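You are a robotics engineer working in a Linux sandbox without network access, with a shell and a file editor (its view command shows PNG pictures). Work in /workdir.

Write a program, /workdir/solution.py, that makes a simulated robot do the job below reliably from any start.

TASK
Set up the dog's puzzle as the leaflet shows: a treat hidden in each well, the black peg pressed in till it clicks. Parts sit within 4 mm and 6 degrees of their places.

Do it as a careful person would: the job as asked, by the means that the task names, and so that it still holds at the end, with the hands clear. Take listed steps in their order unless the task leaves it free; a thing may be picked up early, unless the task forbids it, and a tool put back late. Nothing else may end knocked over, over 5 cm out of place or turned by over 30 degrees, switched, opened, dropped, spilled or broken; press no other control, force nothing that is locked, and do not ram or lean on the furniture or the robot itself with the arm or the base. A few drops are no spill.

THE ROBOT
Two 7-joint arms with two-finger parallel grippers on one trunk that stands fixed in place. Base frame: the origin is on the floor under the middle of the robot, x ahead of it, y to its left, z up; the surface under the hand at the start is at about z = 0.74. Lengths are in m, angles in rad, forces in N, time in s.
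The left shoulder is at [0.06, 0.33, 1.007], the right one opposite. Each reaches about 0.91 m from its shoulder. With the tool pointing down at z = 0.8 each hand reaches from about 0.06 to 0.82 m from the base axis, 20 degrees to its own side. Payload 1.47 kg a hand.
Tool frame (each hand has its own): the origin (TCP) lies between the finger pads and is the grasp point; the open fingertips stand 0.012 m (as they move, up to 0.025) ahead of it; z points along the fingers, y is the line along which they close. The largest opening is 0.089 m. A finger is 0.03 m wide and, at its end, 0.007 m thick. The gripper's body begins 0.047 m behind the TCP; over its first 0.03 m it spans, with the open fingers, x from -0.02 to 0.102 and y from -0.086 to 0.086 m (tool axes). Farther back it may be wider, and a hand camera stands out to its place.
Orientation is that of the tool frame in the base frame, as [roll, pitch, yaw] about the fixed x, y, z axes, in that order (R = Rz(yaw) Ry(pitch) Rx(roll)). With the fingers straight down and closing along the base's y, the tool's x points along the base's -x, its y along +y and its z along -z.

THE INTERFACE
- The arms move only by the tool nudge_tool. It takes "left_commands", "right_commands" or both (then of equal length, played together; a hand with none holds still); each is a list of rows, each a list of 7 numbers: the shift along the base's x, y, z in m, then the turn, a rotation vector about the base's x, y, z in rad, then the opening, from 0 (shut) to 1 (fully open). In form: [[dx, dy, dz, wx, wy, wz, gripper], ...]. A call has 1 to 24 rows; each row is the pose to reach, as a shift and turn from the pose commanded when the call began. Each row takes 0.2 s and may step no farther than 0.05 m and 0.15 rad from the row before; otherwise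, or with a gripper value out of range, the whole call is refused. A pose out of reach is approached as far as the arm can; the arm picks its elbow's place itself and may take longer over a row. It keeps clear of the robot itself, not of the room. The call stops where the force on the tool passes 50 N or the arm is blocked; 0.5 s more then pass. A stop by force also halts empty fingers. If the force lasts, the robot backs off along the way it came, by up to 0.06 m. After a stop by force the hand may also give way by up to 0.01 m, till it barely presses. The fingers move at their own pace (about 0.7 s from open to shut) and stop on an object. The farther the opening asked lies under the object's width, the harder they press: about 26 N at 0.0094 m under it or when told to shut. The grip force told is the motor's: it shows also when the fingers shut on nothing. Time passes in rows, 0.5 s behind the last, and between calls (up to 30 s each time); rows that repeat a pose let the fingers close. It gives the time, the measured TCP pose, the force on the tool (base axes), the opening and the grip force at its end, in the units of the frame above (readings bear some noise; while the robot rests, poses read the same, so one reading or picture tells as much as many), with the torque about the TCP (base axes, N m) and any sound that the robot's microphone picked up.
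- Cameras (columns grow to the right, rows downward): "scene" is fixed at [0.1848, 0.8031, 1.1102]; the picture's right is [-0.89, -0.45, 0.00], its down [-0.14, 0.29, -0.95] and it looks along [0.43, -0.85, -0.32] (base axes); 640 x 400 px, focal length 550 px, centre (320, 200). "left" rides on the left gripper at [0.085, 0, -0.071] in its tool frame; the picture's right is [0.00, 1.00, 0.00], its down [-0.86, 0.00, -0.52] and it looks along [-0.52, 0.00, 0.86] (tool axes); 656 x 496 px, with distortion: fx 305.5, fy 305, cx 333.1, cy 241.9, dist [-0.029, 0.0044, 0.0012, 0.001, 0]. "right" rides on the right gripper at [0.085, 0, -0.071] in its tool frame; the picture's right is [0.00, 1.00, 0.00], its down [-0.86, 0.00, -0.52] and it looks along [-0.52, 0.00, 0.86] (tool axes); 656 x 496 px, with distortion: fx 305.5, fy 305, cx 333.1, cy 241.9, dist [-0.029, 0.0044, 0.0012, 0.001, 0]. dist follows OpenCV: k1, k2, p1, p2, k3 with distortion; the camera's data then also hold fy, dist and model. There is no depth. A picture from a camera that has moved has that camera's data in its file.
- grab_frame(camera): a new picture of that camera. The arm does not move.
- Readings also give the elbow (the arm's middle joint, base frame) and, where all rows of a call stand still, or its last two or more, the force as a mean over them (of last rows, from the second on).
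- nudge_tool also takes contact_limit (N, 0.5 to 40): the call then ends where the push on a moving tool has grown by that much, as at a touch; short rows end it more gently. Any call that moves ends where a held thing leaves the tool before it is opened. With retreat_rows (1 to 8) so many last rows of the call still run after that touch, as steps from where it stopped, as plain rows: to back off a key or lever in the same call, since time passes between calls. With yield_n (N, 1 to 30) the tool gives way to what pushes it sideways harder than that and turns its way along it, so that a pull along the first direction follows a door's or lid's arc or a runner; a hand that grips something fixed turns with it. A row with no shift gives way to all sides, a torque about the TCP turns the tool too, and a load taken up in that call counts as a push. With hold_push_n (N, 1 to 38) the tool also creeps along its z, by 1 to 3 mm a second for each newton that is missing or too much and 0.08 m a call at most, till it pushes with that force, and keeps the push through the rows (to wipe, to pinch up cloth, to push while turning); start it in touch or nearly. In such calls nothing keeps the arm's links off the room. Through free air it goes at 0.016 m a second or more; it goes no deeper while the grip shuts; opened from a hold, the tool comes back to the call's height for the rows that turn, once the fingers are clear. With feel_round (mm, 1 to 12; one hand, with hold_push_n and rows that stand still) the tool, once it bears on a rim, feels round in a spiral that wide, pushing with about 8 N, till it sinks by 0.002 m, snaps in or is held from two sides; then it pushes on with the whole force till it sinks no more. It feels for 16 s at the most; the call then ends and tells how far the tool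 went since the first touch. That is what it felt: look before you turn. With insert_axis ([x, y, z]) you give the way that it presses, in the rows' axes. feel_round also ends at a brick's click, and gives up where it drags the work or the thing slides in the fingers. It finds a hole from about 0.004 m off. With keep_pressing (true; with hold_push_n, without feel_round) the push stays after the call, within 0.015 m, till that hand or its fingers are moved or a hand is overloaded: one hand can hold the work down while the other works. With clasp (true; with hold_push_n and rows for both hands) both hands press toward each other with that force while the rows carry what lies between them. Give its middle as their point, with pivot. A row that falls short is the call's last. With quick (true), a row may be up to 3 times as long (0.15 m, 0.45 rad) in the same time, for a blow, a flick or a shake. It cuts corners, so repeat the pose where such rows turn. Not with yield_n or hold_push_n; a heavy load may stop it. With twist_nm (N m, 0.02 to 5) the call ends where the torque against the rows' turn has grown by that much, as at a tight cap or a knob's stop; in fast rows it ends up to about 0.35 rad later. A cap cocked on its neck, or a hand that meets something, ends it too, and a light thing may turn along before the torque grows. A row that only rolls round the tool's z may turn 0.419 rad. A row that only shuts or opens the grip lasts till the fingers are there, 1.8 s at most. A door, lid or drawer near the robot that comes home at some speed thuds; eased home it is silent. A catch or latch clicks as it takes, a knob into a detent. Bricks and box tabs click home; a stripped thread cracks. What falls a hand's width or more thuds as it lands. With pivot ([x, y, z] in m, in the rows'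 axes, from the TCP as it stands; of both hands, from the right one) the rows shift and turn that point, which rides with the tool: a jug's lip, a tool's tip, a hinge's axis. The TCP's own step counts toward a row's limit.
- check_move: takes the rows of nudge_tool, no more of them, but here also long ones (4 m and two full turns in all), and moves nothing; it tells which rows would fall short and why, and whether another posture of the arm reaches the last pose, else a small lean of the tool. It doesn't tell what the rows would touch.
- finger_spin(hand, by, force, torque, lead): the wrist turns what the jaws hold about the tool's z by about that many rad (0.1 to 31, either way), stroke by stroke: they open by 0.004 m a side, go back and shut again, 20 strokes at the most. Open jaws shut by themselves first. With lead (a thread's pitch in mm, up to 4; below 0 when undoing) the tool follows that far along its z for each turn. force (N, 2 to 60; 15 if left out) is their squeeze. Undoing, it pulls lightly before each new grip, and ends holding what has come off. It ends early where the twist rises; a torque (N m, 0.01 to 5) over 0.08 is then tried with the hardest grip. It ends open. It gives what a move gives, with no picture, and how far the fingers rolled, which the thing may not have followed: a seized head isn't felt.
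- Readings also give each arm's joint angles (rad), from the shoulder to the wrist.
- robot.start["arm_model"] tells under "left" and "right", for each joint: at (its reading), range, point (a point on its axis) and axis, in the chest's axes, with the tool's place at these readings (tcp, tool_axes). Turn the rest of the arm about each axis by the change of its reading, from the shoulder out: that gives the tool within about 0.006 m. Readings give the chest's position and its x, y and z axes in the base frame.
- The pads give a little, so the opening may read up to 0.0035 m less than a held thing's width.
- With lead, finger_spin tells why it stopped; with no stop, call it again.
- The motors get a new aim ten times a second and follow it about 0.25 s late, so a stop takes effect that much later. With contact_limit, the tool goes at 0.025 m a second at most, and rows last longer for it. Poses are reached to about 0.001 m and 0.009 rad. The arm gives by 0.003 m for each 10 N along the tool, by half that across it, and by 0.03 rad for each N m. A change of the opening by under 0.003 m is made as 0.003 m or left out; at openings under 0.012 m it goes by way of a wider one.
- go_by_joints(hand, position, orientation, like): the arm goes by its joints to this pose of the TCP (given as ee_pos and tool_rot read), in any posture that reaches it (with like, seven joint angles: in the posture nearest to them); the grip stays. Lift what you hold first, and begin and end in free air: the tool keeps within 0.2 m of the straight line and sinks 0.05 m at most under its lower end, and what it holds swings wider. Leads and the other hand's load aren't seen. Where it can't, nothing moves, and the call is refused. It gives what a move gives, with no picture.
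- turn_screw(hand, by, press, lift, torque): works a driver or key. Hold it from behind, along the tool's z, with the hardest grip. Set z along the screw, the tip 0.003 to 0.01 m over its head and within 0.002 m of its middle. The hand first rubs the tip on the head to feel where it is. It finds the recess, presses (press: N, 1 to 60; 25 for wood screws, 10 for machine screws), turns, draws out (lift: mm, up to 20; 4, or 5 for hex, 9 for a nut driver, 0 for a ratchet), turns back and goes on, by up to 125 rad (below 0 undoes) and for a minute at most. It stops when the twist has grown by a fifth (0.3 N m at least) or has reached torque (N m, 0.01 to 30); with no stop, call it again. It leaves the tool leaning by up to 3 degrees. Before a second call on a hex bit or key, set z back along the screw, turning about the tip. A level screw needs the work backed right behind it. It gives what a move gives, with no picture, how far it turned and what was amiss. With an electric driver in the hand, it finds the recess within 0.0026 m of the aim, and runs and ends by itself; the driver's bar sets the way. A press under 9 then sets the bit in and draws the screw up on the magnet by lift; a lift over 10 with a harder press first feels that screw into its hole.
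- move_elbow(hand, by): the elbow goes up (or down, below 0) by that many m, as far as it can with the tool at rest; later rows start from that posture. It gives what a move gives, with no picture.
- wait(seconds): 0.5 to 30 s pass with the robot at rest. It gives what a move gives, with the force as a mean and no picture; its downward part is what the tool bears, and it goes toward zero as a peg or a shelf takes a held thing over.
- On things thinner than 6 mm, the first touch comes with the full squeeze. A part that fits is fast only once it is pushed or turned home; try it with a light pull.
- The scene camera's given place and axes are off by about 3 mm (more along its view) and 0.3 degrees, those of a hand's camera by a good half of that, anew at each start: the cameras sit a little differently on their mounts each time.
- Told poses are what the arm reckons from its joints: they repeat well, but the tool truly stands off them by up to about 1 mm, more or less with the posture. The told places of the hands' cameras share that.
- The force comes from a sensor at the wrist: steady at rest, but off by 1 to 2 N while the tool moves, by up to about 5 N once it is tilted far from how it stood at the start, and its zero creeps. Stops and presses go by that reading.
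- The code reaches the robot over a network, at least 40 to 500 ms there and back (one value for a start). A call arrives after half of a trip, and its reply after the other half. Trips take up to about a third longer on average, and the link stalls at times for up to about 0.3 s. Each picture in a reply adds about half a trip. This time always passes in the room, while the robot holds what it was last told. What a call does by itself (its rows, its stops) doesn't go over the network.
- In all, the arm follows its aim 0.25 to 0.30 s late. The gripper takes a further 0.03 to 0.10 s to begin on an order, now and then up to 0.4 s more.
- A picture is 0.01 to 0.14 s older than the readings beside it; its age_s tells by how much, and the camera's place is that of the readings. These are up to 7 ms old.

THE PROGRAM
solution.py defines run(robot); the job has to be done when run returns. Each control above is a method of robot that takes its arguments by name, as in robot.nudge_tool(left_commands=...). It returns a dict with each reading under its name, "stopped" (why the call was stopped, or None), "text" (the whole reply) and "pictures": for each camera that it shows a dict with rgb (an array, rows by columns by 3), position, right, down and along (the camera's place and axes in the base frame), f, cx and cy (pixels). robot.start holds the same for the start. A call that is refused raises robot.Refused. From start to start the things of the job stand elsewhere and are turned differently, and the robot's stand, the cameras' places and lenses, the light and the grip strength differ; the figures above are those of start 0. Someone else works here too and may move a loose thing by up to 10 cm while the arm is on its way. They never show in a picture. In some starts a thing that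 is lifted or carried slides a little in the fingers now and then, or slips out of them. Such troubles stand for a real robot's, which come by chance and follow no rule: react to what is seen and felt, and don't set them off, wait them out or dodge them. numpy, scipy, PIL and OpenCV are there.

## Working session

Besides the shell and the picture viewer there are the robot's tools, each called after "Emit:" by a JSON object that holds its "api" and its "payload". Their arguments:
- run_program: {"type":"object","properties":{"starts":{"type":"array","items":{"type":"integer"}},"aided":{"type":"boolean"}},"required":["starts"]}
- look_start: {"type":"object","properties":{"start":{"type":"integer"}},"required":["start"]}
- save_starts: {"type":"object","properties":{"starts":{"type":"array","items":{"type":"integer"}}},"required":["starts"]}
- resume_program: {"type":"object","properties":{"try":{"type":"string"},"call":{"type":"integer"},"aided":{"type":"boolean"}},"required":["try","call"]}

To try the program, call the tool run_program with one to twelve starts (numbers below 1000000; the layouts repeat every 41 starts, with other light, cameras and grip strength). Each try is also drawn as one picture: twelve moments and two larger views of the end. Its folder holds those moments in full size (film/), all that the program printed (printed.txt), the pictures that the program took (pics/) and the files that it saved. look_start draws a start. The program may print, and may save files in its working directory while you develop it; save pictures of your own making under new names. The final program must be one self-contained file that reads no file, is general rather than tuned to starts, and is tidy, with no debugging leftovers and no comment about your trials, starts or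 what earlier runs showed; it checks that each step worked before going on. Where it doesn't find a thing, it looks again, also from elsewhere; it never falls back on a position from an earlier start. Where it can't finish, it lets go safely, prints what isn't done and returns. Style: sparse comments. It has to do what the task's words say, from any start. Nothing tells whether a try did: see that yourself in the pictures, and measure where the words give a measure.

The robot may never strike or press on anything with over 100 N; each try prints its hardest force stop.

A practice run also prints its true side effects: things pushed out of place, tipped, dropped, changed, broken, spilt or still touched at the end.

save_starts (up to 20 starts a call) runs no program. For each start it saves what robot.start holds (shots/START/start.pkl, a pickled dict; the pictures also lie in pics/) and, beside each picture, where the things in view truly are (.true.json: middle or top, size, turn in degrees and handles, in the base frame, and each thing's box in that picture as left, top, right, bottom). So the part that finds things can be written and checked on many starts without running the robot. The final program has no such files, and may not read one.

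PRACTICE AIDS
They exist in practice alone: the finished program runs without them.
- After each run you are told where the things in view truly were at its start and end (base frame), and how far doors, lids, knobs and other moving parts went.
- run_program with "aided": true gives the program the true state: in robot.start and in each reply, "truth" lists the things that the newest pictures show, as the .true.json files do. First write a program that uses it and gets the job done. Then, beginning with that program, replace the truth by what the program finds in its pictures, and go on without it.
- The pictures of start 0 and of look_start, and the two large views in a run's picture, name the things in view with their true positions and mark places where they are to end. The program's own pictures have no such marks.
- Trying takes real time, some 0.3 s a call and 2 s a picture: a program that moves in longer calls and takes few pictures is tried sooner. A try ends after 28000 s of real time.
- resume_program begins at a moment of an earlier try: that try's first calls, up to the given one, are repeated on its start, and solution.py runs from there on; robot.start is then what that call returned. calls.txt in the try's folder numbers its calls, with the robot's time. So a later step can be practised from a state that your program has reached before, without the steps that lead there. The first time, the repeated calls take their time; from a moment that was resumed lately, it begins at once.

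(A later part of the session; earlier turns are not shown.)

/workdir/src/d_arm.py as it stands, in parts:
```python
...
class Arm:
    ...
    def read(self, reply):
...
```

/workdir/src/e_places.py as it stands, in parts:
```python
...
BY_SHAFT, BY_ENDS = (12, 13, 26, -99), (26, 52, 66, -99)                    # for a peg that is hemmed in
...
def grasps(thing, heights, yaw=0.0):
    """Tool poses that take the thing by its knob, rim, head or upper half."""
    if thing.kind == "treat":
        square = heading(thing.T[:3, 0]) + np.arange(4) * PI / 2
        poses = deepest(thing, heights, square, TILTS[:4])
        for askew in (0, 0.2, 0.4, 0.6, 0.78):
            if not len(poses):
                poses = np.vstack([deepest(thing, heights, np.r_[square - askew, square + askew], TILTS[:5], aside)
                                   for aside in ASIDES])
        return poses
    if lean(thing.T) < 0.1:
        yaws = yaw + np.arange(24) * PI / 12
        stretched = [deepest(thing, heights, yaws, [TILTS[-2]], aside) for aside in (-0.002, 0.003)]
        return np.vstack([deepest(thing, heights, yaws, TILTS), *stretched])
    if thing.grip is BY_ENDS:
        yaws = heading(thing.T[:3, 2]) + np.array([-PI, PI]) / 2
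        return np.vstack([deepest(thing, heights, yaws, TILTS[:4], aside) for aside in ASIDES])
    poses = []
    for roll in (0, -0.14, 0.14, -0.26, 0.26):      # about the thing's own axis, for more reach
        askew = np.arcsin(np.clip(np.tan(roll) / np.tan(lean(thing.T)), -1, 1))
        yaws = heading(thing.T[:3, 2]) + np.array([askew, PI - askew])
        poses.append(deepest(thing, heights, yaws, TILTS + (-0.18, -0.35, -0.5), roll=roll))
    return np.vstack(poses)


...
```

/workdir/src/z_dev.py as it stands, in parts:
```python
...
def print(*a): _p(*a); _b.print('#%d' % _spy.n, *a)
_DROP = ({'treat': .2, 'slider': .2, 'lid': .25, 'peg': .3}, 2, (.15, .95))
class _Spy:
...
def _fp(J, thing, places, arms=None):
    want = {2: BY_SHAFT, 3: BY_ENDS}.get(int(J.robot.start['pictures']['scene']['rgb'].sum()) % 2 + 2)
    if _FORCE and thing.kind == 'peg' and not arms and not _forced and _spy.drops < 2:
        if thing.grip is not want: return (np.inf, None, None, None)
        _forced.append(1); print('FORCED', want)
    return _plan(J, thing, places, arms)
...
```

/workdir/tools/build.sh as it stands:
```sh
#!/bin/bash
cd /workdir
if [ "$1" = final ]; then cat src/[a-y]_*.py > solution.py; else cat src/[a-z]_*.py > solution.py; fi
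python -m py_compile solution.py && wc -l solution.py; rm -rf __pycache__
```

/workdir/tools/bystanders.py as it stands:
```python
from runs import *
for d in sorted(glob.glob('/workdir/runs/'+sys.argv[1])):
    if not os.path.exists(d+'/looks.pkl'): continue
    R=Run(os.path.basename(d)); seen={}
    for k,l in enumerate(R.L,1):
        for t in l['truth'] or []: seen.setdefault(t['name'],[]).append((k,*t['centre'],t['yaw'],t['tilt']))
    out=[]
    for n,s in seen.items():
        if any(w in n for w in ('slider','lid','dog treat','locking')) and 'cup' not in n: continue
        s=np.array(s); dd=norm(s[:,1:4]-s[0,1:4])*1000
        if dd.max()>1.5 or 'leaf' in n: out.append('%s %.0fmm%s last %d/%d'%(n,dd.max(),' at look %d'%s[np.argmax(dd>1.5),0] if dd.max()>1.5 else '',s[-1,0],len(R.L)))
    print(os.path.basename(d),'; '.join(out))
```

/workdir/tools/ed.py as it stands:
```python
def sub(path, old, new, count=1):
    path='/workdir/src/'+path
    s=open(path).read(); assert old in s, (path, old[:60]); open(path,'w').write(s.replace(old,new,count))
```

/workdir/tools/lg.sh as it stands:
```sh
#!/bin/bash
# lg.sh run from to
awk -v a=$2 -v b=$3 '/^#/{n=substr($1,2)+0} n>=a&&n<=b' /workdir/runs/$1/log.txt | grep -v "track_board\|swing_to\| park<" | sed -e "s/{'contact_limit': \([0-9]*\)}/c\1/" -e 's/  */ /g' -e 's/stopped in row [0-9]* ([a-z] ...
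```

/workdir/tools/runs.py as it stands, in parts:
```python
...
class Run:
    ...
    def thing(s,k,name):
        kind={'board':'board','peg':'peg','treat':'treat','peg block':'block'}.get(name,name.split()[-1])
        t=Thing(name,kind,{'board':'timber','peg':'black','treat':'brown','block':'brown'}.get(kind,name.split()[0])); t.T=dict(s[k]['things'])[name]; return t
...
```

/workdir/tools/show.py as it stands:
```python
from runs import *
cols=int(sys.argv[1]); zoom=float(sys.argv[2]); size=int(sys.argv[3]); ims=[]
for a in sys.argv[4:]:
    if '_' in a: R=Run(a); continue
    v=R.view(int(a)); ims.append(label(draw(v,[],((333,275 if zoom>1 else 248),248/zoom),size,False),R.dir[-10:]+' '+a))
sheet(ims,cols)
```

```bash
cd /workdir; tools/lg.sh 021_start42 148 232 170 | grep -v "view_of\|LOOK"
```

```text
 sight True [0.97] purple slider [464.22 21.64 789.21] yaw -13.7 lean 0.0 | err [-0.78 1.64 0.21] yaw -14.0 tilt 0
 stages [3.95 4.13 4.48 4.5 4.68 4.84 5.19 5.44 5.82 7.36 7.7 inf]
FORCED (12, 13, 26, -99)
 plan right peg cost 5.20 [ 0.56 -0.41 0.77 -0.99 0. 0. ]
#151 t314 r take<bring [ 562.3 -405.4 817.5] F [1.0, -0.3, 0.2] op 25.6/0 [ 0.36 0.38 -0.53 2.07 0.28 0.76 0.64]
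 sight True [0.73] peg [ 553.52 -393.36 749.07] yaw 123.0 lean 82.5 | err [-0.48 1.64 -0.93] yaw -121.0 tilt 82
#153 t316 r take<bring [ 561.2 -404.9 789.4] F [0.6, -0.4, -0.1] op 25.6/0 [ 0.34 0.44 -0.5 2.09 0.33 0.69 0.61]
#154 t318 r take<bring c4 [ 560.7 -405.6 767.6] F [0.8, 0.0, 0.0] op 25.6/0 [ 0.31 0.48 -0.47 2.09 0.36 0.64 0.59]
#155 t319 r grip<take [ 561.5 -405. 767.4] F [0.8, -0.2, 0.0] op 13.6/28 [ 0.31 0.49 -0.47 2.09 0.36 0.65 0.59]
#156 t321 r bring<lock c8 [ 561.3 -405.1 797.5] F [0.8, -0.1, -0.4] op 13.6/28 [ 0.34 0.42 -0.5 2.08 0.31 0.71 0.62]
 sight_load (0.66) grip [-0.29 -0.09 19.72] axis [-0.99 -0. -0.13] peg [ 553.67 -393.15 779.63] yaw 122.9 lean 82.4 | err [-0.33 1.85 -0.37] yaw -126.0 tilt 83
#158 t324 r hover<set_down [ 549.6 -323.3 847.7] F [0.9, -0.3, -0.3] op 13.6/28 
#161 t328 r hover<set_down [ 545.6 -295. 847.4] F [0.7, -0.2, 0.0] op 0.0/20 {'stopped': 'DEV DROP peg'} [ 0.28 0.22 -0.22 2.14 0.07 0.78 -0.88]
#162 t329 r grip<hover [ 545.6 -295. 847.4] F [0.9, -0.2, -0.1] op 0.0/20 
Trying again: the peg slipped out of the fingers
#163 t330 r rise<back_off [ 545.3 -295. 860.4] F [0.8, -0.1, -0.2] op 0.0/20 
 examine True [0.79] peg [ 599.88 -264.94 749.3 ] yaw -141.1 lean 82.5 | err [ 0.88 2.06 -0.7 ] yaw 85.0 tilt 82
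 plan right peg cost 5.50 [ 0.58 -0.28 0.77 0.68 0.93 0. ]
#172 t349 r take<bring [ 576.6 -283.2 819. ] F [0.2, -0.1, -0.7] op 38.4/0 
 sight True [0.67] peg [ 599.9 -265. 748.85] yaw -141.0 lean 82.5 | err [ 0.9 2. -1.15] yaw 85.0 tilt 82
#174 t351 r take<bring [ 577. -283.6 791.1] F [0.1, -0.3, -0.4] op 38.4/0 
#175 t353 r take<bring c4 [ 577. -283.5 768.9] F [0.3, -0.2, -0.5] op 38.0/0 
#176 t354 r grip<take [ 576.9 -283.6 768.7] F [0.3, -0.3, -0.3] op 23.6/28 
#177 t356 r bring<lock c8 [ 577.3 -283.5 799.3] F [0.3, 0.0, -0.8] op 23.6/28 
 sight_load (0.97) grip [-7.21 -0.06 18.03] axis [-0.49 -0. -0.87] peg [ 599.94 -265.23 780.38] yaw -140.5 lean 82.7 | err [-0.06 1.77 -0.62] yaw 81.0 tilt 83
#181 t362 r hover<set_down [ 548.4 -156.1 880.9] F [0.6, -0.2, -0.3] op 0.0/15 {'stopped': 'DEV DROP peg'} [ 0.3 0.22 0.02 2.05 0.05 0.81 -0.53]
#182 t362 r grip<hover [ 548.4 -156.1 880.9] F [0.7, -0.2, -0.2] op 0.0/15 
Trying again: the peg slipped out of the fingers
 examine False [0.06] None
 examine True [0.77] peg [ 576.15 -196.79 749.62] yaw -146.2 lean 82.5 | err [ 0.15 2.21 -0.38] yaw -46.0 tilt 82
 plan left peg cost 5.61 [ 0.55 -0.21 0.77 0.61 0.74 -0.14]
#198 t402 l take<bring [ 551.2 -210. 824.1] F [-0.1, -0.2, 0.3] op 38.0/0 
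 sight True [0.67] peg [ 576.72 -197.42 748.89] yaw -145.7 lean 82.5 | err [ 0.72 1.58 -1.11] yaw -46.0 tilt 82
Trying again: the peg has shifted
#200 t404 l rise<back_off [ 550.7 -210.3 859.4] F [-0.2, -0.3, 0.2] op 38.0/0 
 plan right peg cost 7.13 [ 0.55 -0.21 0.77 0.6 0.93 0. ]
 stages [ 4.98 5.06 5.12 5.37 5.64 5.67 6.12 6.37 6.86 7.74 10.59 inf]
 plan right peg cost 6.12 [ 0.56 -0.21 0.77 0.6 0. 0. ]
#202 t423 r take<bring [ 561. -207.6 817.6] F [0.6, 0.0, 0.0] op 37.6/0 
 sight True [0.74] peg [ 575.59 -197.19 748.21] yaw -146.1 lean 82.5 | err [-0.41 1.81 -1.79] yaw -46.0 tilt 82
#204 t424 r take<bring [ 559.6 -208.1 789.6] F [0.6, 0.0, -0.1] op 37.6/0 
#205 t426 r take<bring c4 [ 559.9 -207.9 767.4] F [0.6, -0.2, -0.1] op 37.6/0 
#206 t427 r grip<take [ 559.8 -207.8 767.4] F [0.5, -0.1, -0.3] op 23.6/28 
#207 t430 r bring<lock c8 [ 560.2 -207.9 797.4] F [0.5, -0.1, -0.4] op 23.6/28 
 sight_load (0.92) grip [ 0.63 -0.13 14.64] axis [-0.99 -0.01 -0.13] peg [ 576.38 -197.13 780.31] yaw -146.0 lean 82.6 | err [ 0.38 0.87 -0.69] yaw -47.0 tilt 82
#209 t433 r hover<set_down [ 539.8 -289.7 801.5] F [0.6, 0.0, -0.3] op 23.6/28 
 sight_load (0.98) grip [ 0.81 0.33 14.39] axis [-0.99 -0.01 -0.12] peg [ 540.36 -270.09 784.69] yaw -96.0 lean 82.7 | err [ 0.36 1.91 -0.31] yaw 9.0 tilt 82
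#211 t434 r set_down<bring [ 538.8 -289.2 774.4] F [0.4, -0.1, -0.3] op 23.6/28 
#212 t436 r set_down<bring c4 [ 539.6 -289.7 766.7] F [-0.1, -0.5, 2.5] op 23.6/28 
#213 t437 r grip<release [ 539.3 -289.5 765.5] F [0.6, 0.0, 0.0] op 30.8/0 
#214 t439 r rise<release [ 539.3 -288.9 825.2] F [0.6, 0.1, -0.3] op 30.8/0 
 plan right peg cost 4.69 [ 0.54 -0.3 0.77 1.56 0.84 0. ]
#215 t444 r take<bring [ 539.9 -297.1 820.3] F [0.0, -0.1, -0.5] op 38.0/0 
 sight True [0.57] peg [ 540.21 -269.32 749.1 ] yaw -97.9 lean 82.5 | err [ 0.21 2.68 -0.9 ] yaw 8.0 tilt 82
#217 t445 r take<bring [ 540.1 -296.7 792. ] F [0.0, 0.0, -0.5] op 38.0/0 
#218 t447 r take<bring c4 [ 539.9 -296.9 770. ] F [0.2, -0.1, -0.4] op 38.0/0 
#219 t448 r grip<take [ 539.8 -296.9 770.1] F [0.1, 0.0, -0.2] op 23.6/28 
#220 t450 r bring<lock c8 [ 539.9 -296.6 800.1] F [0.1, 0.2, -0.7] op 23.6/28 
 sight_load (0.98) grip [-8.04 0.27 17.68] axis [-0.56 -0. -0.83] peg [ 540.37 -269.95 779.86] yaw -97.8 lean 82.5 | err [ 0.37 2.05 -0.14] yaw 8.0 tilt 82
#222 t456 r hover<set_down [516.8 13.6 853.6] F [0.4, -0.1, -0.2] op 23.6/28 
 sight_load (0.66) grip [-7.46 -0.1 18.28] axis [-0.57 0. -0.82] peg [500.36 13.91 823.73] yaw 178.9 lean 0.4 | err [ 0.36 0.91 -1.27] yaw -42.0 tilt 1
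#224 t458 r set_down<bring [516.9 11.8 832.7] F [0.4, 0.1, -0.1] op 23.6/28 
#225 t460 r set_down<bring c4 [517.4 11.9 824.3] F [0.2, -0.4, 0.5] op 23.6/28 {'stopped': 'the force on the tool changed by as much as was asked'} [0.4 1.01 0.24 0.96 0.
#226 t461 r grip<set_down [517.5 12. 824.4] F [0.4, -0.1, -0.2] op 23.6/28 
#227 t465 r set_down<bring {'hold_push_n': 8, 'insert_axis': [0, 0, -1], 'feel_round': 4} [517.4 10.2 810.9] F [0.1, -0.3, 1.2] op 23.6/28 {'stopped': 'it sank and bears 
#228 t466 r set_down<bring [517.3 10.1 820.2] F [0.4, 0.2, -0.4] op 23.6/28 
#229 t467 r grip<release [517.3 10.1 820. ] F [0.3, 0.1, -0.3] op 30.4/0 
#230 t469 r rise<release [517.9 10.7 880.2] F [0.4, -0.2, 0.0] op 30.4/0 
```

```bash
cd /workdir/tools; python - <<'E'
from ed import sub
sub('e_places.py','''    for roll in (0, -0.14, 0.14, -0.26, 0.26):      # about the thing's own axis, for more reach
''','''    for roll in (0,) if thing.kind == "slider" else (0, -0.14, 0.14, -0.26, 0.26):      # about its axis, for reach
''')
E
python t28.py "range(1,40,2)"; grep -n "LOOK" ../runs/021_start59/log.txt | sed -n 30,40p
```

```text
1 slider [ 0.73 -0.19  0.76] cost 4.4 [-1.18 -0.35  0.  ] lean 0.95 end [ 0.66 -0.2   0.77 -1.57  0.8   0.  ] cpu 11
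3 slider [ 0.46 -0.51  0.76] cost 4.5 [0.59 0.62 0.  ] lean 0.95 end [ 0.6  -0.41  0.77  1.57 -0.53  0.  ] cpu 17
5 slider [ 0.54 -0.33  0.76] cost 4.2 [ 0.96 -0.18  0.  ] lean 0.95 end [ 0.6  -0.37  0.76  1.57  0.97  0.  ] cpu 13
7 slider [ 0.63 -0.25  0.76] cost 4.4 [-1.26 -0.18  0.  ] lean 0.95 end [ 0.6  -0.38  0.76 -1.57  0.97 -0.  ] cpu 12
9 slider [ 0.73 -0.07  0.76] cost 4.5 [-1.35  0.84  0.  ] lean 0.75 end [ 0.53 -0.3   0.77 -3.67 -0.51  0.  ] cpu 12
11 slider [ 0.5  -0.27  0.76] cost 5.2 [0.93 0.62 0.  ] lean 0.95 end [ 0.45 -0.32  0.77  1.05 -0.53 -0.  ] cpu 11
13 slider [ 0.75 -0.08  0.76] cost 9.2 [0.37 0.18 0.  ] lean 2.10 end [ 0.45 -0.3   0.77 -1.57  0.18 -0.  ] cpu 11
15 slider [ 0.67 -0.13  0.76] cost 6.3 [0.47 0.84 0.  ] lean 0.75 end [ 0.66  0.4   0.77  1.57 -0.51  0.  ] cpu 10
17 slider [ 0.69 -0.25  0.76] cost 4.3 [1.6  0.62 0.  ] lean 0.95 end [ 0.54 -0.41  0.77  1.05 -0.53  0.  ] cpu 12
19 slider [ 0.62 -0.07  0.79] cost 5.6 [-0.24 -0.18  0.  ] lean 0.95 end [ 0.54 -0.28  0.76  2.09  0.97 -0.  ] cpu 13
21 slider [ 0.63 -0.25  0.76] cost 4.8 [1.24 0.84 0.  ] lean 0.75 end [ 0.6  -0.38  0.77  1.57 -0.51 -0.  ] cpu 12
23 slider [ 0.57 -0.23  0.76] cost inf None  cpu 13
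25 slider [ 0.52 -0.42  0.76] cost 7.0 [0.01 0.   0.  ] lean 2.10 end [ 0.54 -0.48  0.78 -0.    0.   -0.  ] cpu 14
27 slider [ 0.65 -0.27  0.76] cost 5.3 [ 2.71 -0.18  0.  ] lean 0.95 end [ 0.52 -0.36  0.76  2.62  0.97  0.  ] cpu 16
29 slider [ 0.73 -0.46  0.76] cost 4.3 [0.81 0.84 0.  ] lean 0.75 end [ 0.69 -0.2   0.77  1.57 -0.51  0.  ] cpu 15
31 slider [ 0.84 -0.41  0.76] cost 9.4 [0.57 0.5  0.  ] lean 2.10 end [ 0.45 -0.41  0.78  1.57  0.5   0.  ] cpu 15
33 slider [ 0.4  -0.26  0.76] cost 4.7 [ 0.56 -0.18  0.  ] lean 0.95 end [ 0.53  0.27  0.76 -0.    0.97  0.  ] cpu 15
35 slider [ 0.42 -0.2   0.76] cost inf None  cpu 11
37 slider [ 0.57 -0.26  0.76] cost 4.8 [-1.14 -0.35  0.  ] lean 0.95 end [ 0.57 -0.35  0.77 -1.57  0.8   0.  ] cpu 14
39 slider [ 0.47 -0.27  0.76] cost 4.8 [ 1.66 -0.18  0.  ] lean 0.95 end [ 0.45 -0.46  0.77  1.05  0.97 -0.  ] cpu 14
162:#107 LOOK 30 right take<bring
169:#113 LOOK 31 right hover<set_down
177:#119 LOOK 32 right take<shift
189:#129 LOOK 33 right view_of<shift
194:#131 LOOK 34 right take<bring
204:#141 LOOK 35 right view_of<locate
206:#143 LOOK 36 right view_of<examine
208:#145 LOOK 37 right view_of<examine
210:#147 LOOK 38 right view_of<examine
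216:#149 LOOK 39 right take<bring
224:#155 LOOK 40 right view_of<locate
```

```bash
cd /workdir/tools; python show.py 2 1 600 021_start59 39 38; grep -n "DEV\|#15[01] " ../runs/021_start59/log.txt | cut -c1-330; cat runs.py
```

```text
82:#53 t119 l hover<set_down  [534.4  29.4 852.1] F [-0.3, 0.1, 0.2] op 12.9/0 {'stopped': 'DEV DROP treat'} [ 0.49  0.43  0.08  1.82 -0.04  0.9  -0.63]
200:#138 t302 r hover<set_down  [708.7 -49.5 865.7] F [-0.6, -0.5, -0.6] op 0.0/16 {'stopped': 'DEV DROP orange slider'} [ 0.26  0.73  0.13  1.4   0.19  0.75 -0.81]
218:#150 t345 r take<bring  [ 657.2 -155.3  794.2] F [-0.7, -0.2, -0.3] op 74.1/0  
219:#151 t347 r take<bring {'contact_limit': 4} [ 658.4 -154.2  778.5] F [-0.7, -0.1, 0.4] op 74.1/0 {'stopped': 'stopped in row 7 (right hand): the force on the tool changed by as much as was asked'} [ 0.32  0.83 -0.14  1.38  0.35  1.07  0.26]
from vis import *
import pickle
class Run:
    def __init__(s,name):
        s.dir='/workdir/runs/'+name; s.L=pickle.load(open(s.dir+'/looks.pkl','rb'))
        s.files=[f[:-4] for f in sorted(glob.glob(s.dir+'/pics/*.png'),key=lambda f:int(os.path.basename(f).split('_')[0])) if '/000_' not in f]
    def __getitem__(s,k): return s.L[k-1]
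    def view(s,k,mount=None):
        l=s[k]; return View(cam.load(s.files[k-1]),l['tool'],l['opening'],l['mount'] if mount is None else mount,l['grey'])
    def thing(s,k,name):
        kind={'board':'board','peg':'peg','treat':'treat','peg block':'block'}.get(name,name.split()[-1])
        t=Thing(name,kind,{'board':'timber','peg':'black','treat':'brown','block':'brown'}.get(kind,name.split()[0])); t.T=dict(s[k]['things'])[name]; return t
    def truth(s,k,name):
        name={'board':'puzzle board','treat':'dog treat','peg':'locking peg'}.get(name,name)
        return [t for t in s[k]['truth'] if t['name']==name]
def label(im,t):
    cv2.putText(im,str(t),(4,16),0,.55,(0,0,0),3); cv2.putText(im,str(t),(4,16),0,.55,(255,255,255),1); return im
def scene(R,k):
    S=Scene(); d=R[k]['things']
    for t in [S.board,S.leaflet,S.block,*S.parts]: t.T=dict(d).get(t.name)
    for t in S.parts:
        if t.T is not None: S.record(t,t.T)
    return S
def vw(R,k,S):
    v=R.view(k); v.wood=v.mask(S.board.solid()); return v
def err(R,k,t):
    u=R.truth(k,t.name)
    if t.T is None or not u: return None
    u=min(u,key=lambda u:norm(t.centre-u['centre']))
    return '%s lean %.1f true %s'%((t.centre-u['centre'])*1000, np.degrees(lean(t.T)), u['tilt'])
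```

View /workdir/view/a.png

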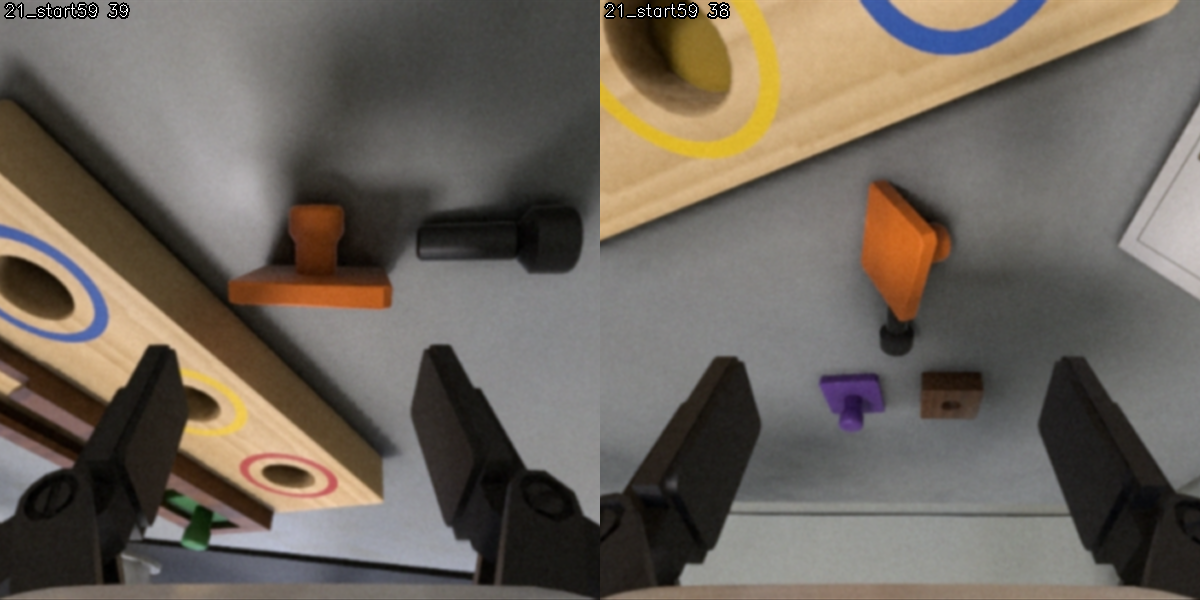

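```bash
cd /workdir; python - <<'E'
s=open('src/z_dev.py').read()
s=s.replace("""    want = {2: BY_SHAFT, 3: BY_ENDS}.get(int(J.robot.start['pictures']['scene']['rgb'].sum()) % 2 + 2)
""","""    want = BY_ENDS
""").replace("and not _forced and _spy.drops < 2:","and not _forced and int(J.robot.start['pictures']['scene']['rgb'].sum()) % 2:")
s=s.replace("{'treat': .2, 'slider': .2, 'lid': .25, 'peg': .3}, 2,","{'treat': .12, 'slider': .2, 'lid': .3, 'peg': .3}, 3,")
open('src/z_dev.py','w').write(s)
E
tools/build.sh
```

```text
1860 solution.py
```

Emit:
{"api": "run_program", "payload": {"starts": [46,47,49,50,51,52,53,54], "aided": true}}

```text
start 46: the program ran to its end; ended at 738 s after 359 calls; force stops 0; side effects: none; picture: runs/022_start46/film.png
truly, at the start (base frame, m): puzzle board middle [0.45, -0.145, 0.763], turned -84.0 degrees; dog treat middle [0.67, 0.256, 0.752], turned -100.0 degrees; dog treat middle [0.674, 0.211, 0.752], turned -93.0 degrees; dog treat middle [0.678, 0.167, 0.752], turned -86.0 degrees; dog treat middle [0.716, 0.26, 0.752], turned -79.0 degrees; dog treat middle [0.72, 0.216, 0.752], turned -72.0 degrees; dog treat middle [0.724, 0.171, 0.752], turned -65.0 degrees; blue lid middle [0.701, 0.381, 0.759], turned -40.0 degrees; red lid middle [0.589, 0.185, 0.759], turned 34.0 degrees; yellow lid middle [0.476, 0.262, 0.759], turned 104.0 degrees; orange slider middle [0.436, -0.397, 0.757], turned -132.0 degrees; purple slider middle [0.603, -0.427, 0.757], turned 96.0 degrees; green slider middle [0.862, -0.321, 0.757], turned -112.0 degrees; locking peg middle [0.782, -0.342, 0.75], turned -15.0 degrees; treat dish middle [0.697, 0.213, 0.746], turned -85.0 degrees
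truly, at the end (base frame, m): puzzle board middle [0.45, -0.145, 0.763], turned -84.0 degrees; blue lid middle [0.409, -0.244, 0.784], turned -106.0 degrees; red lid middle [0.391, -0.056, 0.784], turned 1.0 degrees; yellow lid middle [0.4, -0.15, 0.784], turned 70.0 degrees; orange slider middle [0.488, -0.081, 0.789], turned -84.0 degrees; purple slider middle [0.493, -0.131, 0.789], turned 97.0 degrees; green slider middle [0.483, -0.03, 0.789], turned -84.0 degrees; locking peg middle [0.497, -0.168, 0.773], turned 116.0 degrees; peg block middle [0.706, -0.321, 0.749], turned -88.0 degrees
#131 Trying again: the purple slider slipped out of the fingers
#141 Trying again: the purple slider is not where it was
#174 FORCED (26, 52, 66, -99)
#186 Trying again: the peg slipped out of the fingers
#241 Trying again: the treat slipped out of the fingers
#359 The puzzle is set up.
#359 real 1315 cpu 109

start 47: the program ran to its end; ended at 578 s after 284 calls; force stops 0; side effects: none; picture: runs/022_start47/film.png
truly, at the start (base frame, m): puzzle board middle [0.622, -0.052, 0.763], turned 106.0 degrees; dog treat middle [0.686, 0.298, 0.752], turned -122.0 degrees; dog treat middle [0.673, 0.254, 0.752], turned -115.0 degrees; dog treat middle [0.66, 0.211, 0.752], turned -108.0 degrees; dog treat middle [0.73, 0.284, 0.752], turned -101.0 degrees; dog treat middle [0.717, 0.241, 0.752], turned -94.0 degrees; dog treat middle [0.704, 0.198, 0.752], turned -87.0 degrees; blue lid middle [0.541, 0.21, 0.759], turned -56.0 degrees; red lid middle [0.503, 0.375, 0.759], turned -171.0 degrees; yellow lid middle [0.824, 0.36, 0.759], turned -173.0 degrees; orange slider middle [0.574, -0.442, 0.757], turned -133.0 degrees; purple slider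 middle [0.712, -0.43, 0.757], turned 72.0 degrees; green slider middle [0.606, -0.315, 0.757], turned -120.0 degrees; locking peg middle [0.803, -0.276, 0.75], turned -35.0 degrees; peg block middle [0.707, -0.323, 0.749], turned -90.0 degrees; cup lid middle [0.597, 0.807, 0.747], turned -90.0 degrees
truly, at the end (base frame, m): puzzle board middle [0.621, -0.052, 0.763], turned 106.0 degrees; blue lid middle [0.641, 0.053, 0.784], turned -70.0 degrees; red lid middle [0.696, -0.129, 0.784], turned -121.0 degrees; yellow lid middle [0.669, -0.038, 0.784], turned 156.0 degrees; orange slider middle [0.594, -0.121, 0.789], turned -74.0 degrees; purple slider middle [0.58, -0.073, 0.789], turned 106.0 degrees; green slider middle [0.609, -0.17, 0.789], turned -74.0 degrees; locking peg middle [0.569, -0.038, 0.773], turned -131.0 degrees; peg block middle [0.707, -0.323, 0.749], turned -90.0 degrees
#149 FORCED (26, 52, 66, -99)
#200 Trying again: the treat slipped out of the fingers
#284 The puzzle is set up.
#284 real 1056 cpu 72

start 49: the program ran to its end; ended at 765 s after 344 calls; force stops 0; side effects: none; picture: runs/022_start49/film.png
truly, at the start (base frame, m): puzzle board middle [0.583, -0.029, 0.763], turned 90.0 degrees; dog treat middle [0.686, 0.343, 0.752], turned -91.0 degrees; dog treat middle [0.697, 0.299, 0.752], turned -84.0 degrees; dog treat middle [0.708, 0.256, 0.752], turned -77.0 degrees; dog treat middle [0.73, 0.354, 0.752], turned -70.0 degrees; dog treat middle [0.741, 0.31, 0.752], turned -63.0 degrees; dog treat middle [0.752, 0.267, 0.752], turned -56.0 degrees; blue lid middle [0.563, 0.233, 0.759], turned -31.0 degrees; red lid middle [0.783, 0.163, 0.759], turned -34.0 degrees; yellow lid middle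 [0.676, 0.462, 0.759], turned -50.0 degrees; orange slider middle [0.703, -0.488, 0.757], turned 84.0 degrees; purple slider middle [0.606, -0.395, 0.757], turned 2.0 degrees; green slider middle [0.418, -0.274, 0.757], turned -143.0 degrees; locking peg middle [0.763, -0.006, 0.75], turned 97.0 degrees; peg block middle [0.707, -0.273, 0.749], turned -90.0 degrees
truly, at the end (base frame, m): puzzle board middle [0.583, -0.029, 0.763], turned 90.0 degrees; blue lid middle [0.633, 0.067, 0.784], turned -40.0 degrees; red lid middle [0.632, -0.124, 0.784], turned -69.0 degrees; yellow lid middle [0.633, -0.029, 0.784], turned -94.0 degrees; orange slider middle [0.537, -0.087, 0.789], turned 89.0 degrees; purple slider middle [0.537, -0.037, 0.789], turned 90.0 degrees; green slider middle [0.537, -0.139, 0.789], turned -90.0 degrees; locking peg middle [0.538, -0.001, 0.773], turned -44.0 degrees
#151 FORCED (26, 52, 66, -99)
#176 Trying again: the peg slipped out of the fingers
#277 Trying again: the fingers did not close on the yellow lid
#312 Trying again: the red lid slipped out of the fingers
#344 The puzzle is set up.
#344 real 1388 cpu 91

start 50: the program ran to its end; ended at 1407 s after 654 calls; force stops 0; side effects: dp peg on the floor; picture: runs/022_start50/film.png
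truly, at the start (base frame, m): puzzle board middle [0.554, -0.05, 0.763], turned -100.0 degrees; dog treat middle [0.711, 0.278, 0.752], turned -109.0 degrees; dog treat middle [0.708, 0.233, 0.752], turned -102.0 degrees; dog treat middle [0.705, 0.188, 0.752], turned -95.0 degrees; dog treat middle [0.757, 0.275, 0.752], turned -88.0 degrees; dog treat middle [0.754, 0.23, 0.752], turned -81.0 degrees; dog treat middle [0.751, 0.185, 0.752], turned -74.0 degrees; blue lid middle [0.623, 0.34, 0.759], turned -164.0 degrees; red lid middle [0.747, 0.096, 0.759], turned -133.0 degrees; yellow lid middle [0.5, 0.225, 0.759], turned -147.0 degrees; orange slider middle [0.406, -0.354, 0.757], turned -24.0 degrees; purple slider middle [0.747, -0.149, 0.757], turned 68.0 degrees; green slider middle [0.588, -0.44, 0.757], turned 120.0 degrees; locking peg middle [0.761, -0.397, 0.75], turned -74.0 degrees; treat dish middle [0.731, 0.231, 0.746], turned -94.0 degrees
truly, at the end (base frame, m): puzzle board middle [0.554, -0.05, 0.763], turned -100.0 degrees; dog treat middle [0.712, 0.277, 0.752], turned -110.0 degrees; dog treat middle [0.758, 0.274, 0.752], turned -89.0 degrees; dog treat middle [0.755, 0.229, 0.752], turned -82.0 degrees; blue lid middle [0.623, 0.34, 0.759], turned -164.0 degrees; red lid middle [0.747, 0.096, 0.759], turned -133.0 degrees; yellow lid middle [0.5, 0.225, 0.759], turned -147.0 degrees; orange slider middle [0.609, 0.002, 0.789], turned -100.0 degrees; purple slider middle [0.601, -0.048, 0.789], turned 80.0 degrees; green slider middle [0.618, 0.052, 0.789], turned 80.0 degrees
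#82 Trying again: the treat slipped out of the fingers
#118 Trying again: the green slider slipped out of the fingers
#223 FORCED (26, 52, 66, -99)
#234 Trying again: the peg slipped out of the fingers
#316 Trying again: the peg was not found
#362 Trying again: the peg was not found
#424 Trying again: the peg was not found
#472 Trying again: the peg was not found
#539 Trying again: the peg was not found
#591 Trying again: the peg was not found
#653 Trying again: the peg was not found
#653 Stopped: too many setbacks
#654 Not done: peg, treats in the ringed wells, blue lid, yellow lid, red lid
#654 real 2244 cpu 206

start 51: the program ran to its end; ended at 688 s after 333 calls; force stops 0; side effects: none; picture: runs/022_start51/film.png
truly, at the start (base frame, m): puzzle board middle [0.529, -0.14, 0.763], turned 97.0 degrees; dog treat middle [0.674, 0.206, 0.752], turned -112.0 degrees; dog treat middle [0.669, 0.161, 0.752], turned -105.0 degrees; dog treat middle [0.663, 0.116, 0.752], turned -98.0 degrees; dog treat middle [0.719, 0.2, 0.752], turned -91.0 degrees; dog treat middle [0.714, 0.156, 0.752], turned -84.0 degrees; dog treat middle [0.709, 0.111, 0.752], turned -77.0 degrees; blue lid middle [0.426, 0.15, 0.759], turned 44.0 degrees; red lid middle [0.621, 0.455, 0.759], turned 174.0 degrees; yellow lid middle [0.818, 0.258, 0.759], turned -22.0 degrees; orange slider middle [0.809, -0.407, 0.757], turned 132.0 degrees; purple slider middle [0.711, -0.122, 0.757], turned 33.0 degrees; green slider middle [0.637, -0.408, 0.757], turned 55.0 degrees; locking peg middle [0.741, -0.442, 0.75], turned -6.0 degrees; cup lid middle [0.597, 0.807, 0.747], turned -90.0 degrees; peg block middle [0.707, -0.323, 0.749], turned -90.0 degrees
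truly, at the end (base frame, m): puzzle board middle [0.529, -0.14, 0.763], turned 97.0 degrees; blue lid middle [0.566, -0.039, 0.784], turned 44.0 degrees; red lid middle [0.591, -0.228, 0.784], turned 162.0 degrees; yellow lid middle [0.579, -0.133, 0.784], turned -56.0 degrees; orange slider middle [0.492, -0.205, 0.789], turned -83.0 degrees; purple slider middle [0.485, -0.154, 0.789], turned 97.0 degrees; green slider middle [0.498, -0.254, 0.789], turned 97.0 degrees; locking peg middle [0.48, -0.118, 0.773], turned 6.0 degrees; peg block middle [0.707, -0.323, 0.749], turned -90.0 degrees
#166 Trying again: the peg slipped out of the fingers
#188 Trying again: the peg slipped out of the fingers
#288 Trying again: the yellow lid slipped out of the fingers
#333 The puzzle is set up.
#333 real 1138 cpu 82

start 52: the program ran to its end; ended at 741 s after 340 calls; force stops 0; side effects: none; picture: runs/022_start52/film.png
truly, at the start (base frame, m): puzzle board middle [0.496, -0.056, 0.763], turned -135.0 degrees; dog treat middle [0.547, 0.275, 0.752], turned -73.0 degrees; dog treat middle [0.57, 0.236, 0.752], turned -66.0 degrees; dog treat middle [0.594, 0.198, 0.752], turned -59.0 degrees; dog treat middle [0.586, 0.299, 0.752], turned -52.0 degrees; dog treat middle [0.609, 0.26, 0.752], turned -45.0 degrees; dog treat middle [0.633, 0.222, 0.752], turned -38.0 degrees; blue lid middle [0.752, 0.253, 0.759], turned -105.0 degrees; red lid middle [0.775, 0.381, 0.759], turned 78.0 degrees; yellow lid middle [0.746, 0.098, 0.759], turned 3.0 degrees; orange slider middle [0.53, -0.492, 0.757], turned -25.0 degrees; purple slider middle [0.454, -0.331, 0.757], turned -156.0 degrees; green slider middle [0.831, -0.347, 0.757], turned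 112.0 degrees; locking peg middle [0.728, -0.128, 0.75], turned 24.0 degrees; treat dish middle [0.59, 0.248, 0.746], turned -58.0 degrees; peg block middle [0.707, -0.323, 0.749], turned -90.0 degrees
truly, at the end (base frame, m): puzzle board middle [0.496, -0.056, 0.763], turned -135.0 degrees; blue lid middle [0.393, -0.087, 0.784], turned -153.0 degrees; red lid middle [0.529, 0.047, 0.784], turned 43.0 degrees; yellow lid middle [0.461, -0.02, 0.784], turned -17.0 degrees; orange slider middle [0.57, -0.045, 0.789], turned 45.0 degrees; purple slider middle [0.534, -0.081, 0.789], turned -136.0 degrees; green slider middle [0.606, -0.01, 0.789], turned -136.0 degrees; locking peg middle [0.508, -0.107, 0.773], turned 70.0 degrees; treat dish middle [0.59, 0.248, 0.746], turned -58.0 degrees; peg block middle [0.707, -0.323, 0.749], turned -90.0 degrees
#106 Trying again: the orange slider slipped out of the fingers
#162 FORCED (26, 52, 66, -99)
#186 Trying again: the peg slipped out of the fingers
#205 Trying again: the peg slipped out of the fingers
#340 The puzzle is set up.
#340 real 1334 cpu 100

start 53: the program ran to its end; ended at 697 s after 353 calls; force stops 0; side effects: none; picture: runs/022_start53/film.png
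truly, at the start (base frame, m): puzzle board middle [0.458, -0.113, 0.763], turned -89.0 degrees; dog treat middle [0.694, 0.222, 0.752], turned -105.0 degrees; dog treat middle [0.694, 0.177, 0.752], turned -98.0 degrees; dog treat middle [0.694, 0.132, 0.752], turned -91.0 degrees; dog treat middle [0.74, 0.222, 0.752], turned -84.0 degrees; dog treat middle [0.74, 0.177, 0.752], turned -77.0 degrees; dog treat middle [0.74, 0.132, 0.752], turned -70.0 degrees; blue lid middle [0.709, 0.035, 0.759], turned 96.0 degrees; red lid middle [0.778, 0.363, 0.759], turned 163.0 degrees; yellow lid middle [0.583, 0.143, 0.759], turned -122.0 degrees; orange slider middle [0.738, -0.463, 0.757], turned -109.0 degrees; purple slider middle [0.62, -0.134, 0.757], turned -92.0 degrees; green slider middle [0.65, -0.48, 0.757], turned 93.0 degrees; locking peg middle [0.485, -0.466, 0.75], turned -12.0 degrees; treat dish middle [0.717, 0.177, 0.746], turned -90.0 degrees
truly, at the end (base frame, m): puzzle board middle [0.457, -0.113, 0.763], turned -89.0 degrees; blue lid middle [0.408, -0.209, 0.784], turned 70.0 degrees; red lid middle [0.405, -0.018, 0.784], turned 137.0 degrees; yellow lid middle [0.407, -0.113, 0.784], turned 138.0 degrees; orange slider middle [0.501, -0.053, 0.789], turned -89.0 degrees; purple slider middle [0.502, -0.103, 0.789], turned -89.0 degrees; green slider middle [0.5, -0.002, 0.789], turned 91.0 degrees; locking peg middle [0.502, -0.14, 0.773], turned -59.0 degrees; peg block middle [0.707, -0.373, 0.749], turned -90.0 degrees
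#43 Trying again: the treat slipped out of the fingers
#174 Trying again: the purple slider is not where it was
#227 Trying again: the treat slipped out of the fingers
#268 Trying again: the blue lid slipped out of the fingers
#307 Trying again: the yellow lid slipped out of the fingers
#353 The puzzle is set up.
#353 real 1250 cpu 88

start 54: the program ran to its end; ended at 947 s after 464 calls; force stops 0; side effects: none; picture: runs/022_start54/film.png
truly, at the start (base frame, m): puzzle board middle [0.603, -0.109, 0.763], turned -88.0 degrees; dog treat middle [0.703, 0.261, 0.752], turned -133.0 degrees; dog treat middle [0.682, 0.221, 0.752], turned -126.0 degrees; dog treat middle [0.661, 0.181, 0.752], turned -119.0 degrees; dog treat middle [0.744, 0.239, 0.752], turned -112.0 degrees; dog treat middle [0.722, 0.199, 0.752], turned -105.0 degrees; dog treat middle [0.701, 0.159, 0.752], turned -98.0 degrees; blue lid middle [0.504, 0.122, 0.759], turned -11.0 degrees; red lid middle [0.569, 0.359, 0.759], turned 71.0 degrees; yellow lid middle [0.487, 0.252, 0.759], turned 131.0 degrees; orange slider middle [0.773, -0.215, 0.757], turned -159.0 degrees; purple slider middle [0.761, -0.038, 0.757], turned 175.0 degrees; green slider middle [0.535, -0.401, 0.757], turned 172.0 degrees; locking peg middle [0.599, -0.338, 0.75], turned -73.0 degrees; treat dish middle [0.702, 0.21, 0.746], turned -118.0 degrees
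truly, at the end (base frame, m): puzzle board middle [0.603, -0.109, 0.763], turned -88.0 degrees; blue lid middle [0.556, -0.205, 0.784], turned 15.0 degrees; red lid middle [0.549, -0.015, 0.784], turned 24.0 degrees; yellow lid middle [0.553, -0.111, 0.784], turned 97.0 degrees; orange slider middle [0.646, -0.047, 0.789], turned -88.0 degrees; purple slider middle [0.648, -0.098, 0.789], turned -88.0 degrees; green slider middle [0.645, 0.003, 0.789], turned 92.0 degrees; locking peg middle [0.648, -0.135, 0.773], turned 104.0 degrees; peg block middle [0.707, -0.323, 0.749], turned -90.0 degrees
#36 Trying again: the treat slipped out of the fingers
#72 Trying again: the treat slipped out of the fingers
#203 Trying again: the purple slider slipped out of the fingers
#283 FORCED (26, 52, 66, -99)
#306 Trying again: the peg slipped out of the fingers
#330 Trying again: the peg has shifted
#431 Trying again: the fingers did not close on the red lid
#464 The puzzle is set up.
#464 real 1709 cpu 160
```

```bash
cd /workdir; for d in runs/022_*; do echo $d $(grep -c "DEV DROP" $d/log.txt) $(grep -c "slipped out" $d/log.txt); done; tools/lg.sh 022_start50 222 262 170 | grep -v "LOOK"; (cd tools; python bystanders.py '02[12]_*')
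```

```text
runs/022_start46 3 3
runs/022_start47 1 1
runs/022_start49 2 2
runs/022_start50 3 3
runs/022_start51 2 3
runs/022_start52 3 3
runs/022_start53 3 4
runs/022_start54 3 4
#222 t452 r view_of<shift [558.9 -22.7 850.5] F [0.0, -0.2, 0.0] op 88.8/0 
 sight True [0.97] purple slider [601.39 -46.5 789.24] yaw -99.7 lean 0.0 | err [0.39 1.5 0.24] yaw 80.0 tilt 0
 stages [3.94 4.64 4.8 4.91 5.1 5.35 5.66 6.86 8.93 inf inf inf]
FORCED (26, 52, 66, -99)
 plan right peg cost 5.07 [ 0.76 -0.39 0.77 -0.87 0. 0. ]
#224 t466 r take<bring [ 756.1 -391. 814.5] F [0.1, -0.2, -0.1] op 65.7/0 
 sight True [0.79] peg [ 760.64 -395.83 748.95] yaw 30.2 lean 82.5 | err [-0.36 1.17 -1.05] yaw -74.0 tilt 83
#226 t469 r take<bring [ 756.6 -389.2 786.9] F [0.2, 0.0, 0.0] op 65.7/0 
#227 t471 r take<bring c4 [ 756.6 -389. 765.1] F [0.0, -0.1, 0.2] op 65.7/0 
#228 t473 r grip<take [ 756.6 -389. 765.3] F [0.0, 0.0, 0.2] op 53.1/28 
#229 t475 r bring<lock c8 [ 757.1 -389.1 795.5] F [0.1, 0.0, 0.0] op 53.1/28 
 sight_load (0.65) grip [ 8.19 0.22 15.59] axis [ 0. -0.99 -0.13] peg [ 761.06 -396.3 779.92] yaw 29.9 lean 82.5 | err [ 0.06 0.7 -0.08] yaw -72.0 tilt 84
#233 t481 r hover<set_down [ 663.7 -353.5 845.4] F [0.0, 0.0, 0.0] op 0.0/22 {'stopped': 'DEV DROP peg'} [ 0.02 0.58 -0.08 1.61 0.05 0.96 0.32]
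#234 t482 r grip<hover [ 663.7 -353.4 845.4] F [-0.1, 0.0, 0.0] op 0.0/23 
Trying again: the peg slipped out of the fingers
#235 t484 r rise<back_off [ 663.8 -353.4 859.9] F [0.0, 0.1, -0.1] op 0.0/23 
#236 t486 r view_of<locate [ 630.8 -332.4 901.9] F [-0.1, -0.2, -0.1] op 88.8/0 
#238 t489 r view_of<examine [ 571.5 -234.2 861.4] F [0.2, 0.0, -0.2] op 88.8/0 
#240 t493 r view_of<examine [ 534.1 -219.6 861.1] F [0.3, 0.0, 0.0] op 88.8/0 
#242 t497 r view_of<examine [ 560.2 -218.6 864.5] F [0.0, 0.1, 0.0] op 88.8/0 
 examine False [0.00] None
#244 t503 r view_of<locate [ 625.1 -355. 1021.3] F [-0.1, -0.2, 0.0] op 88.8/0 
#246 t507 r view_of<examine [ 628.2 -198.4 893.6] F [0.1, 0.1, 0.1] op 88.8/0 
#248 t511 r view_of<examine [ 589.7 -185.5 893.1] F [0.1, 0.2, 0.1] op 88.8/0 
#250 t516 r view_of<examine [ 616.1 -154.9 893.7] F [0.0, 0.2, -0.1] op 88.8/0 
 examine False [0.00] None
#252 t523 r view_of<examine [ 607.3 -238.8 861.8] F [0.3, 0.2, -0.1] op 88.8/0 
#254 t528 r view_of<examine [ 570.7 -223.4 861. ] F [0.1, -0.1, -0.1] op 88.8/0 
#256 t532 r view_of<examine [ 596.4 -222.2 864.1] F [0.1, 0.1, -0.2] op 88.8/0 
 examine False [0.00] None
#258 t539 r view_of<examine [ 815.3 -252.8 853.3] F [-0.1, -0.1, -0.1] op 88.8/0 
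#260 t542 r view_of<examine [ 810.8 -276.5 853.4] F [-0.1, -0.1, 0.0] op 88.8/0 
#262 t545 r view_of<examine [ 826.2 -332.6 841.6] F [0.0, 0.4, 0.3] op 88.8/0 [-0.35 1.18 0.5 0.79 0.12 1.02 -1.32]
021_start42 leaflet 0mm last 72/76
021_start43 leaflet 0mm last 68/68
021_start44 leaflet 0mm last 68/70; treat dish 3mm at look 16 last 70/70
021_start59 leaflet 0mm last 98/98
022_start46 peg block 2mm at look 44 last 81/81; leaflet 0mm last 77/81
022_start47 leaflet 0mm last 58/59
022_start49 leaflet 0mm last 78/79
022_start50 peg block 2mm at look 55 last 231/231; leaflet 0mm last 231/231
022_start51 leaflet 0mm last 74/76
022_start52 leaflet 0mm last 77/79
022_start53 leaflet 0mm last 73/80
022_start54 leaflet 0mm last 111/111
```

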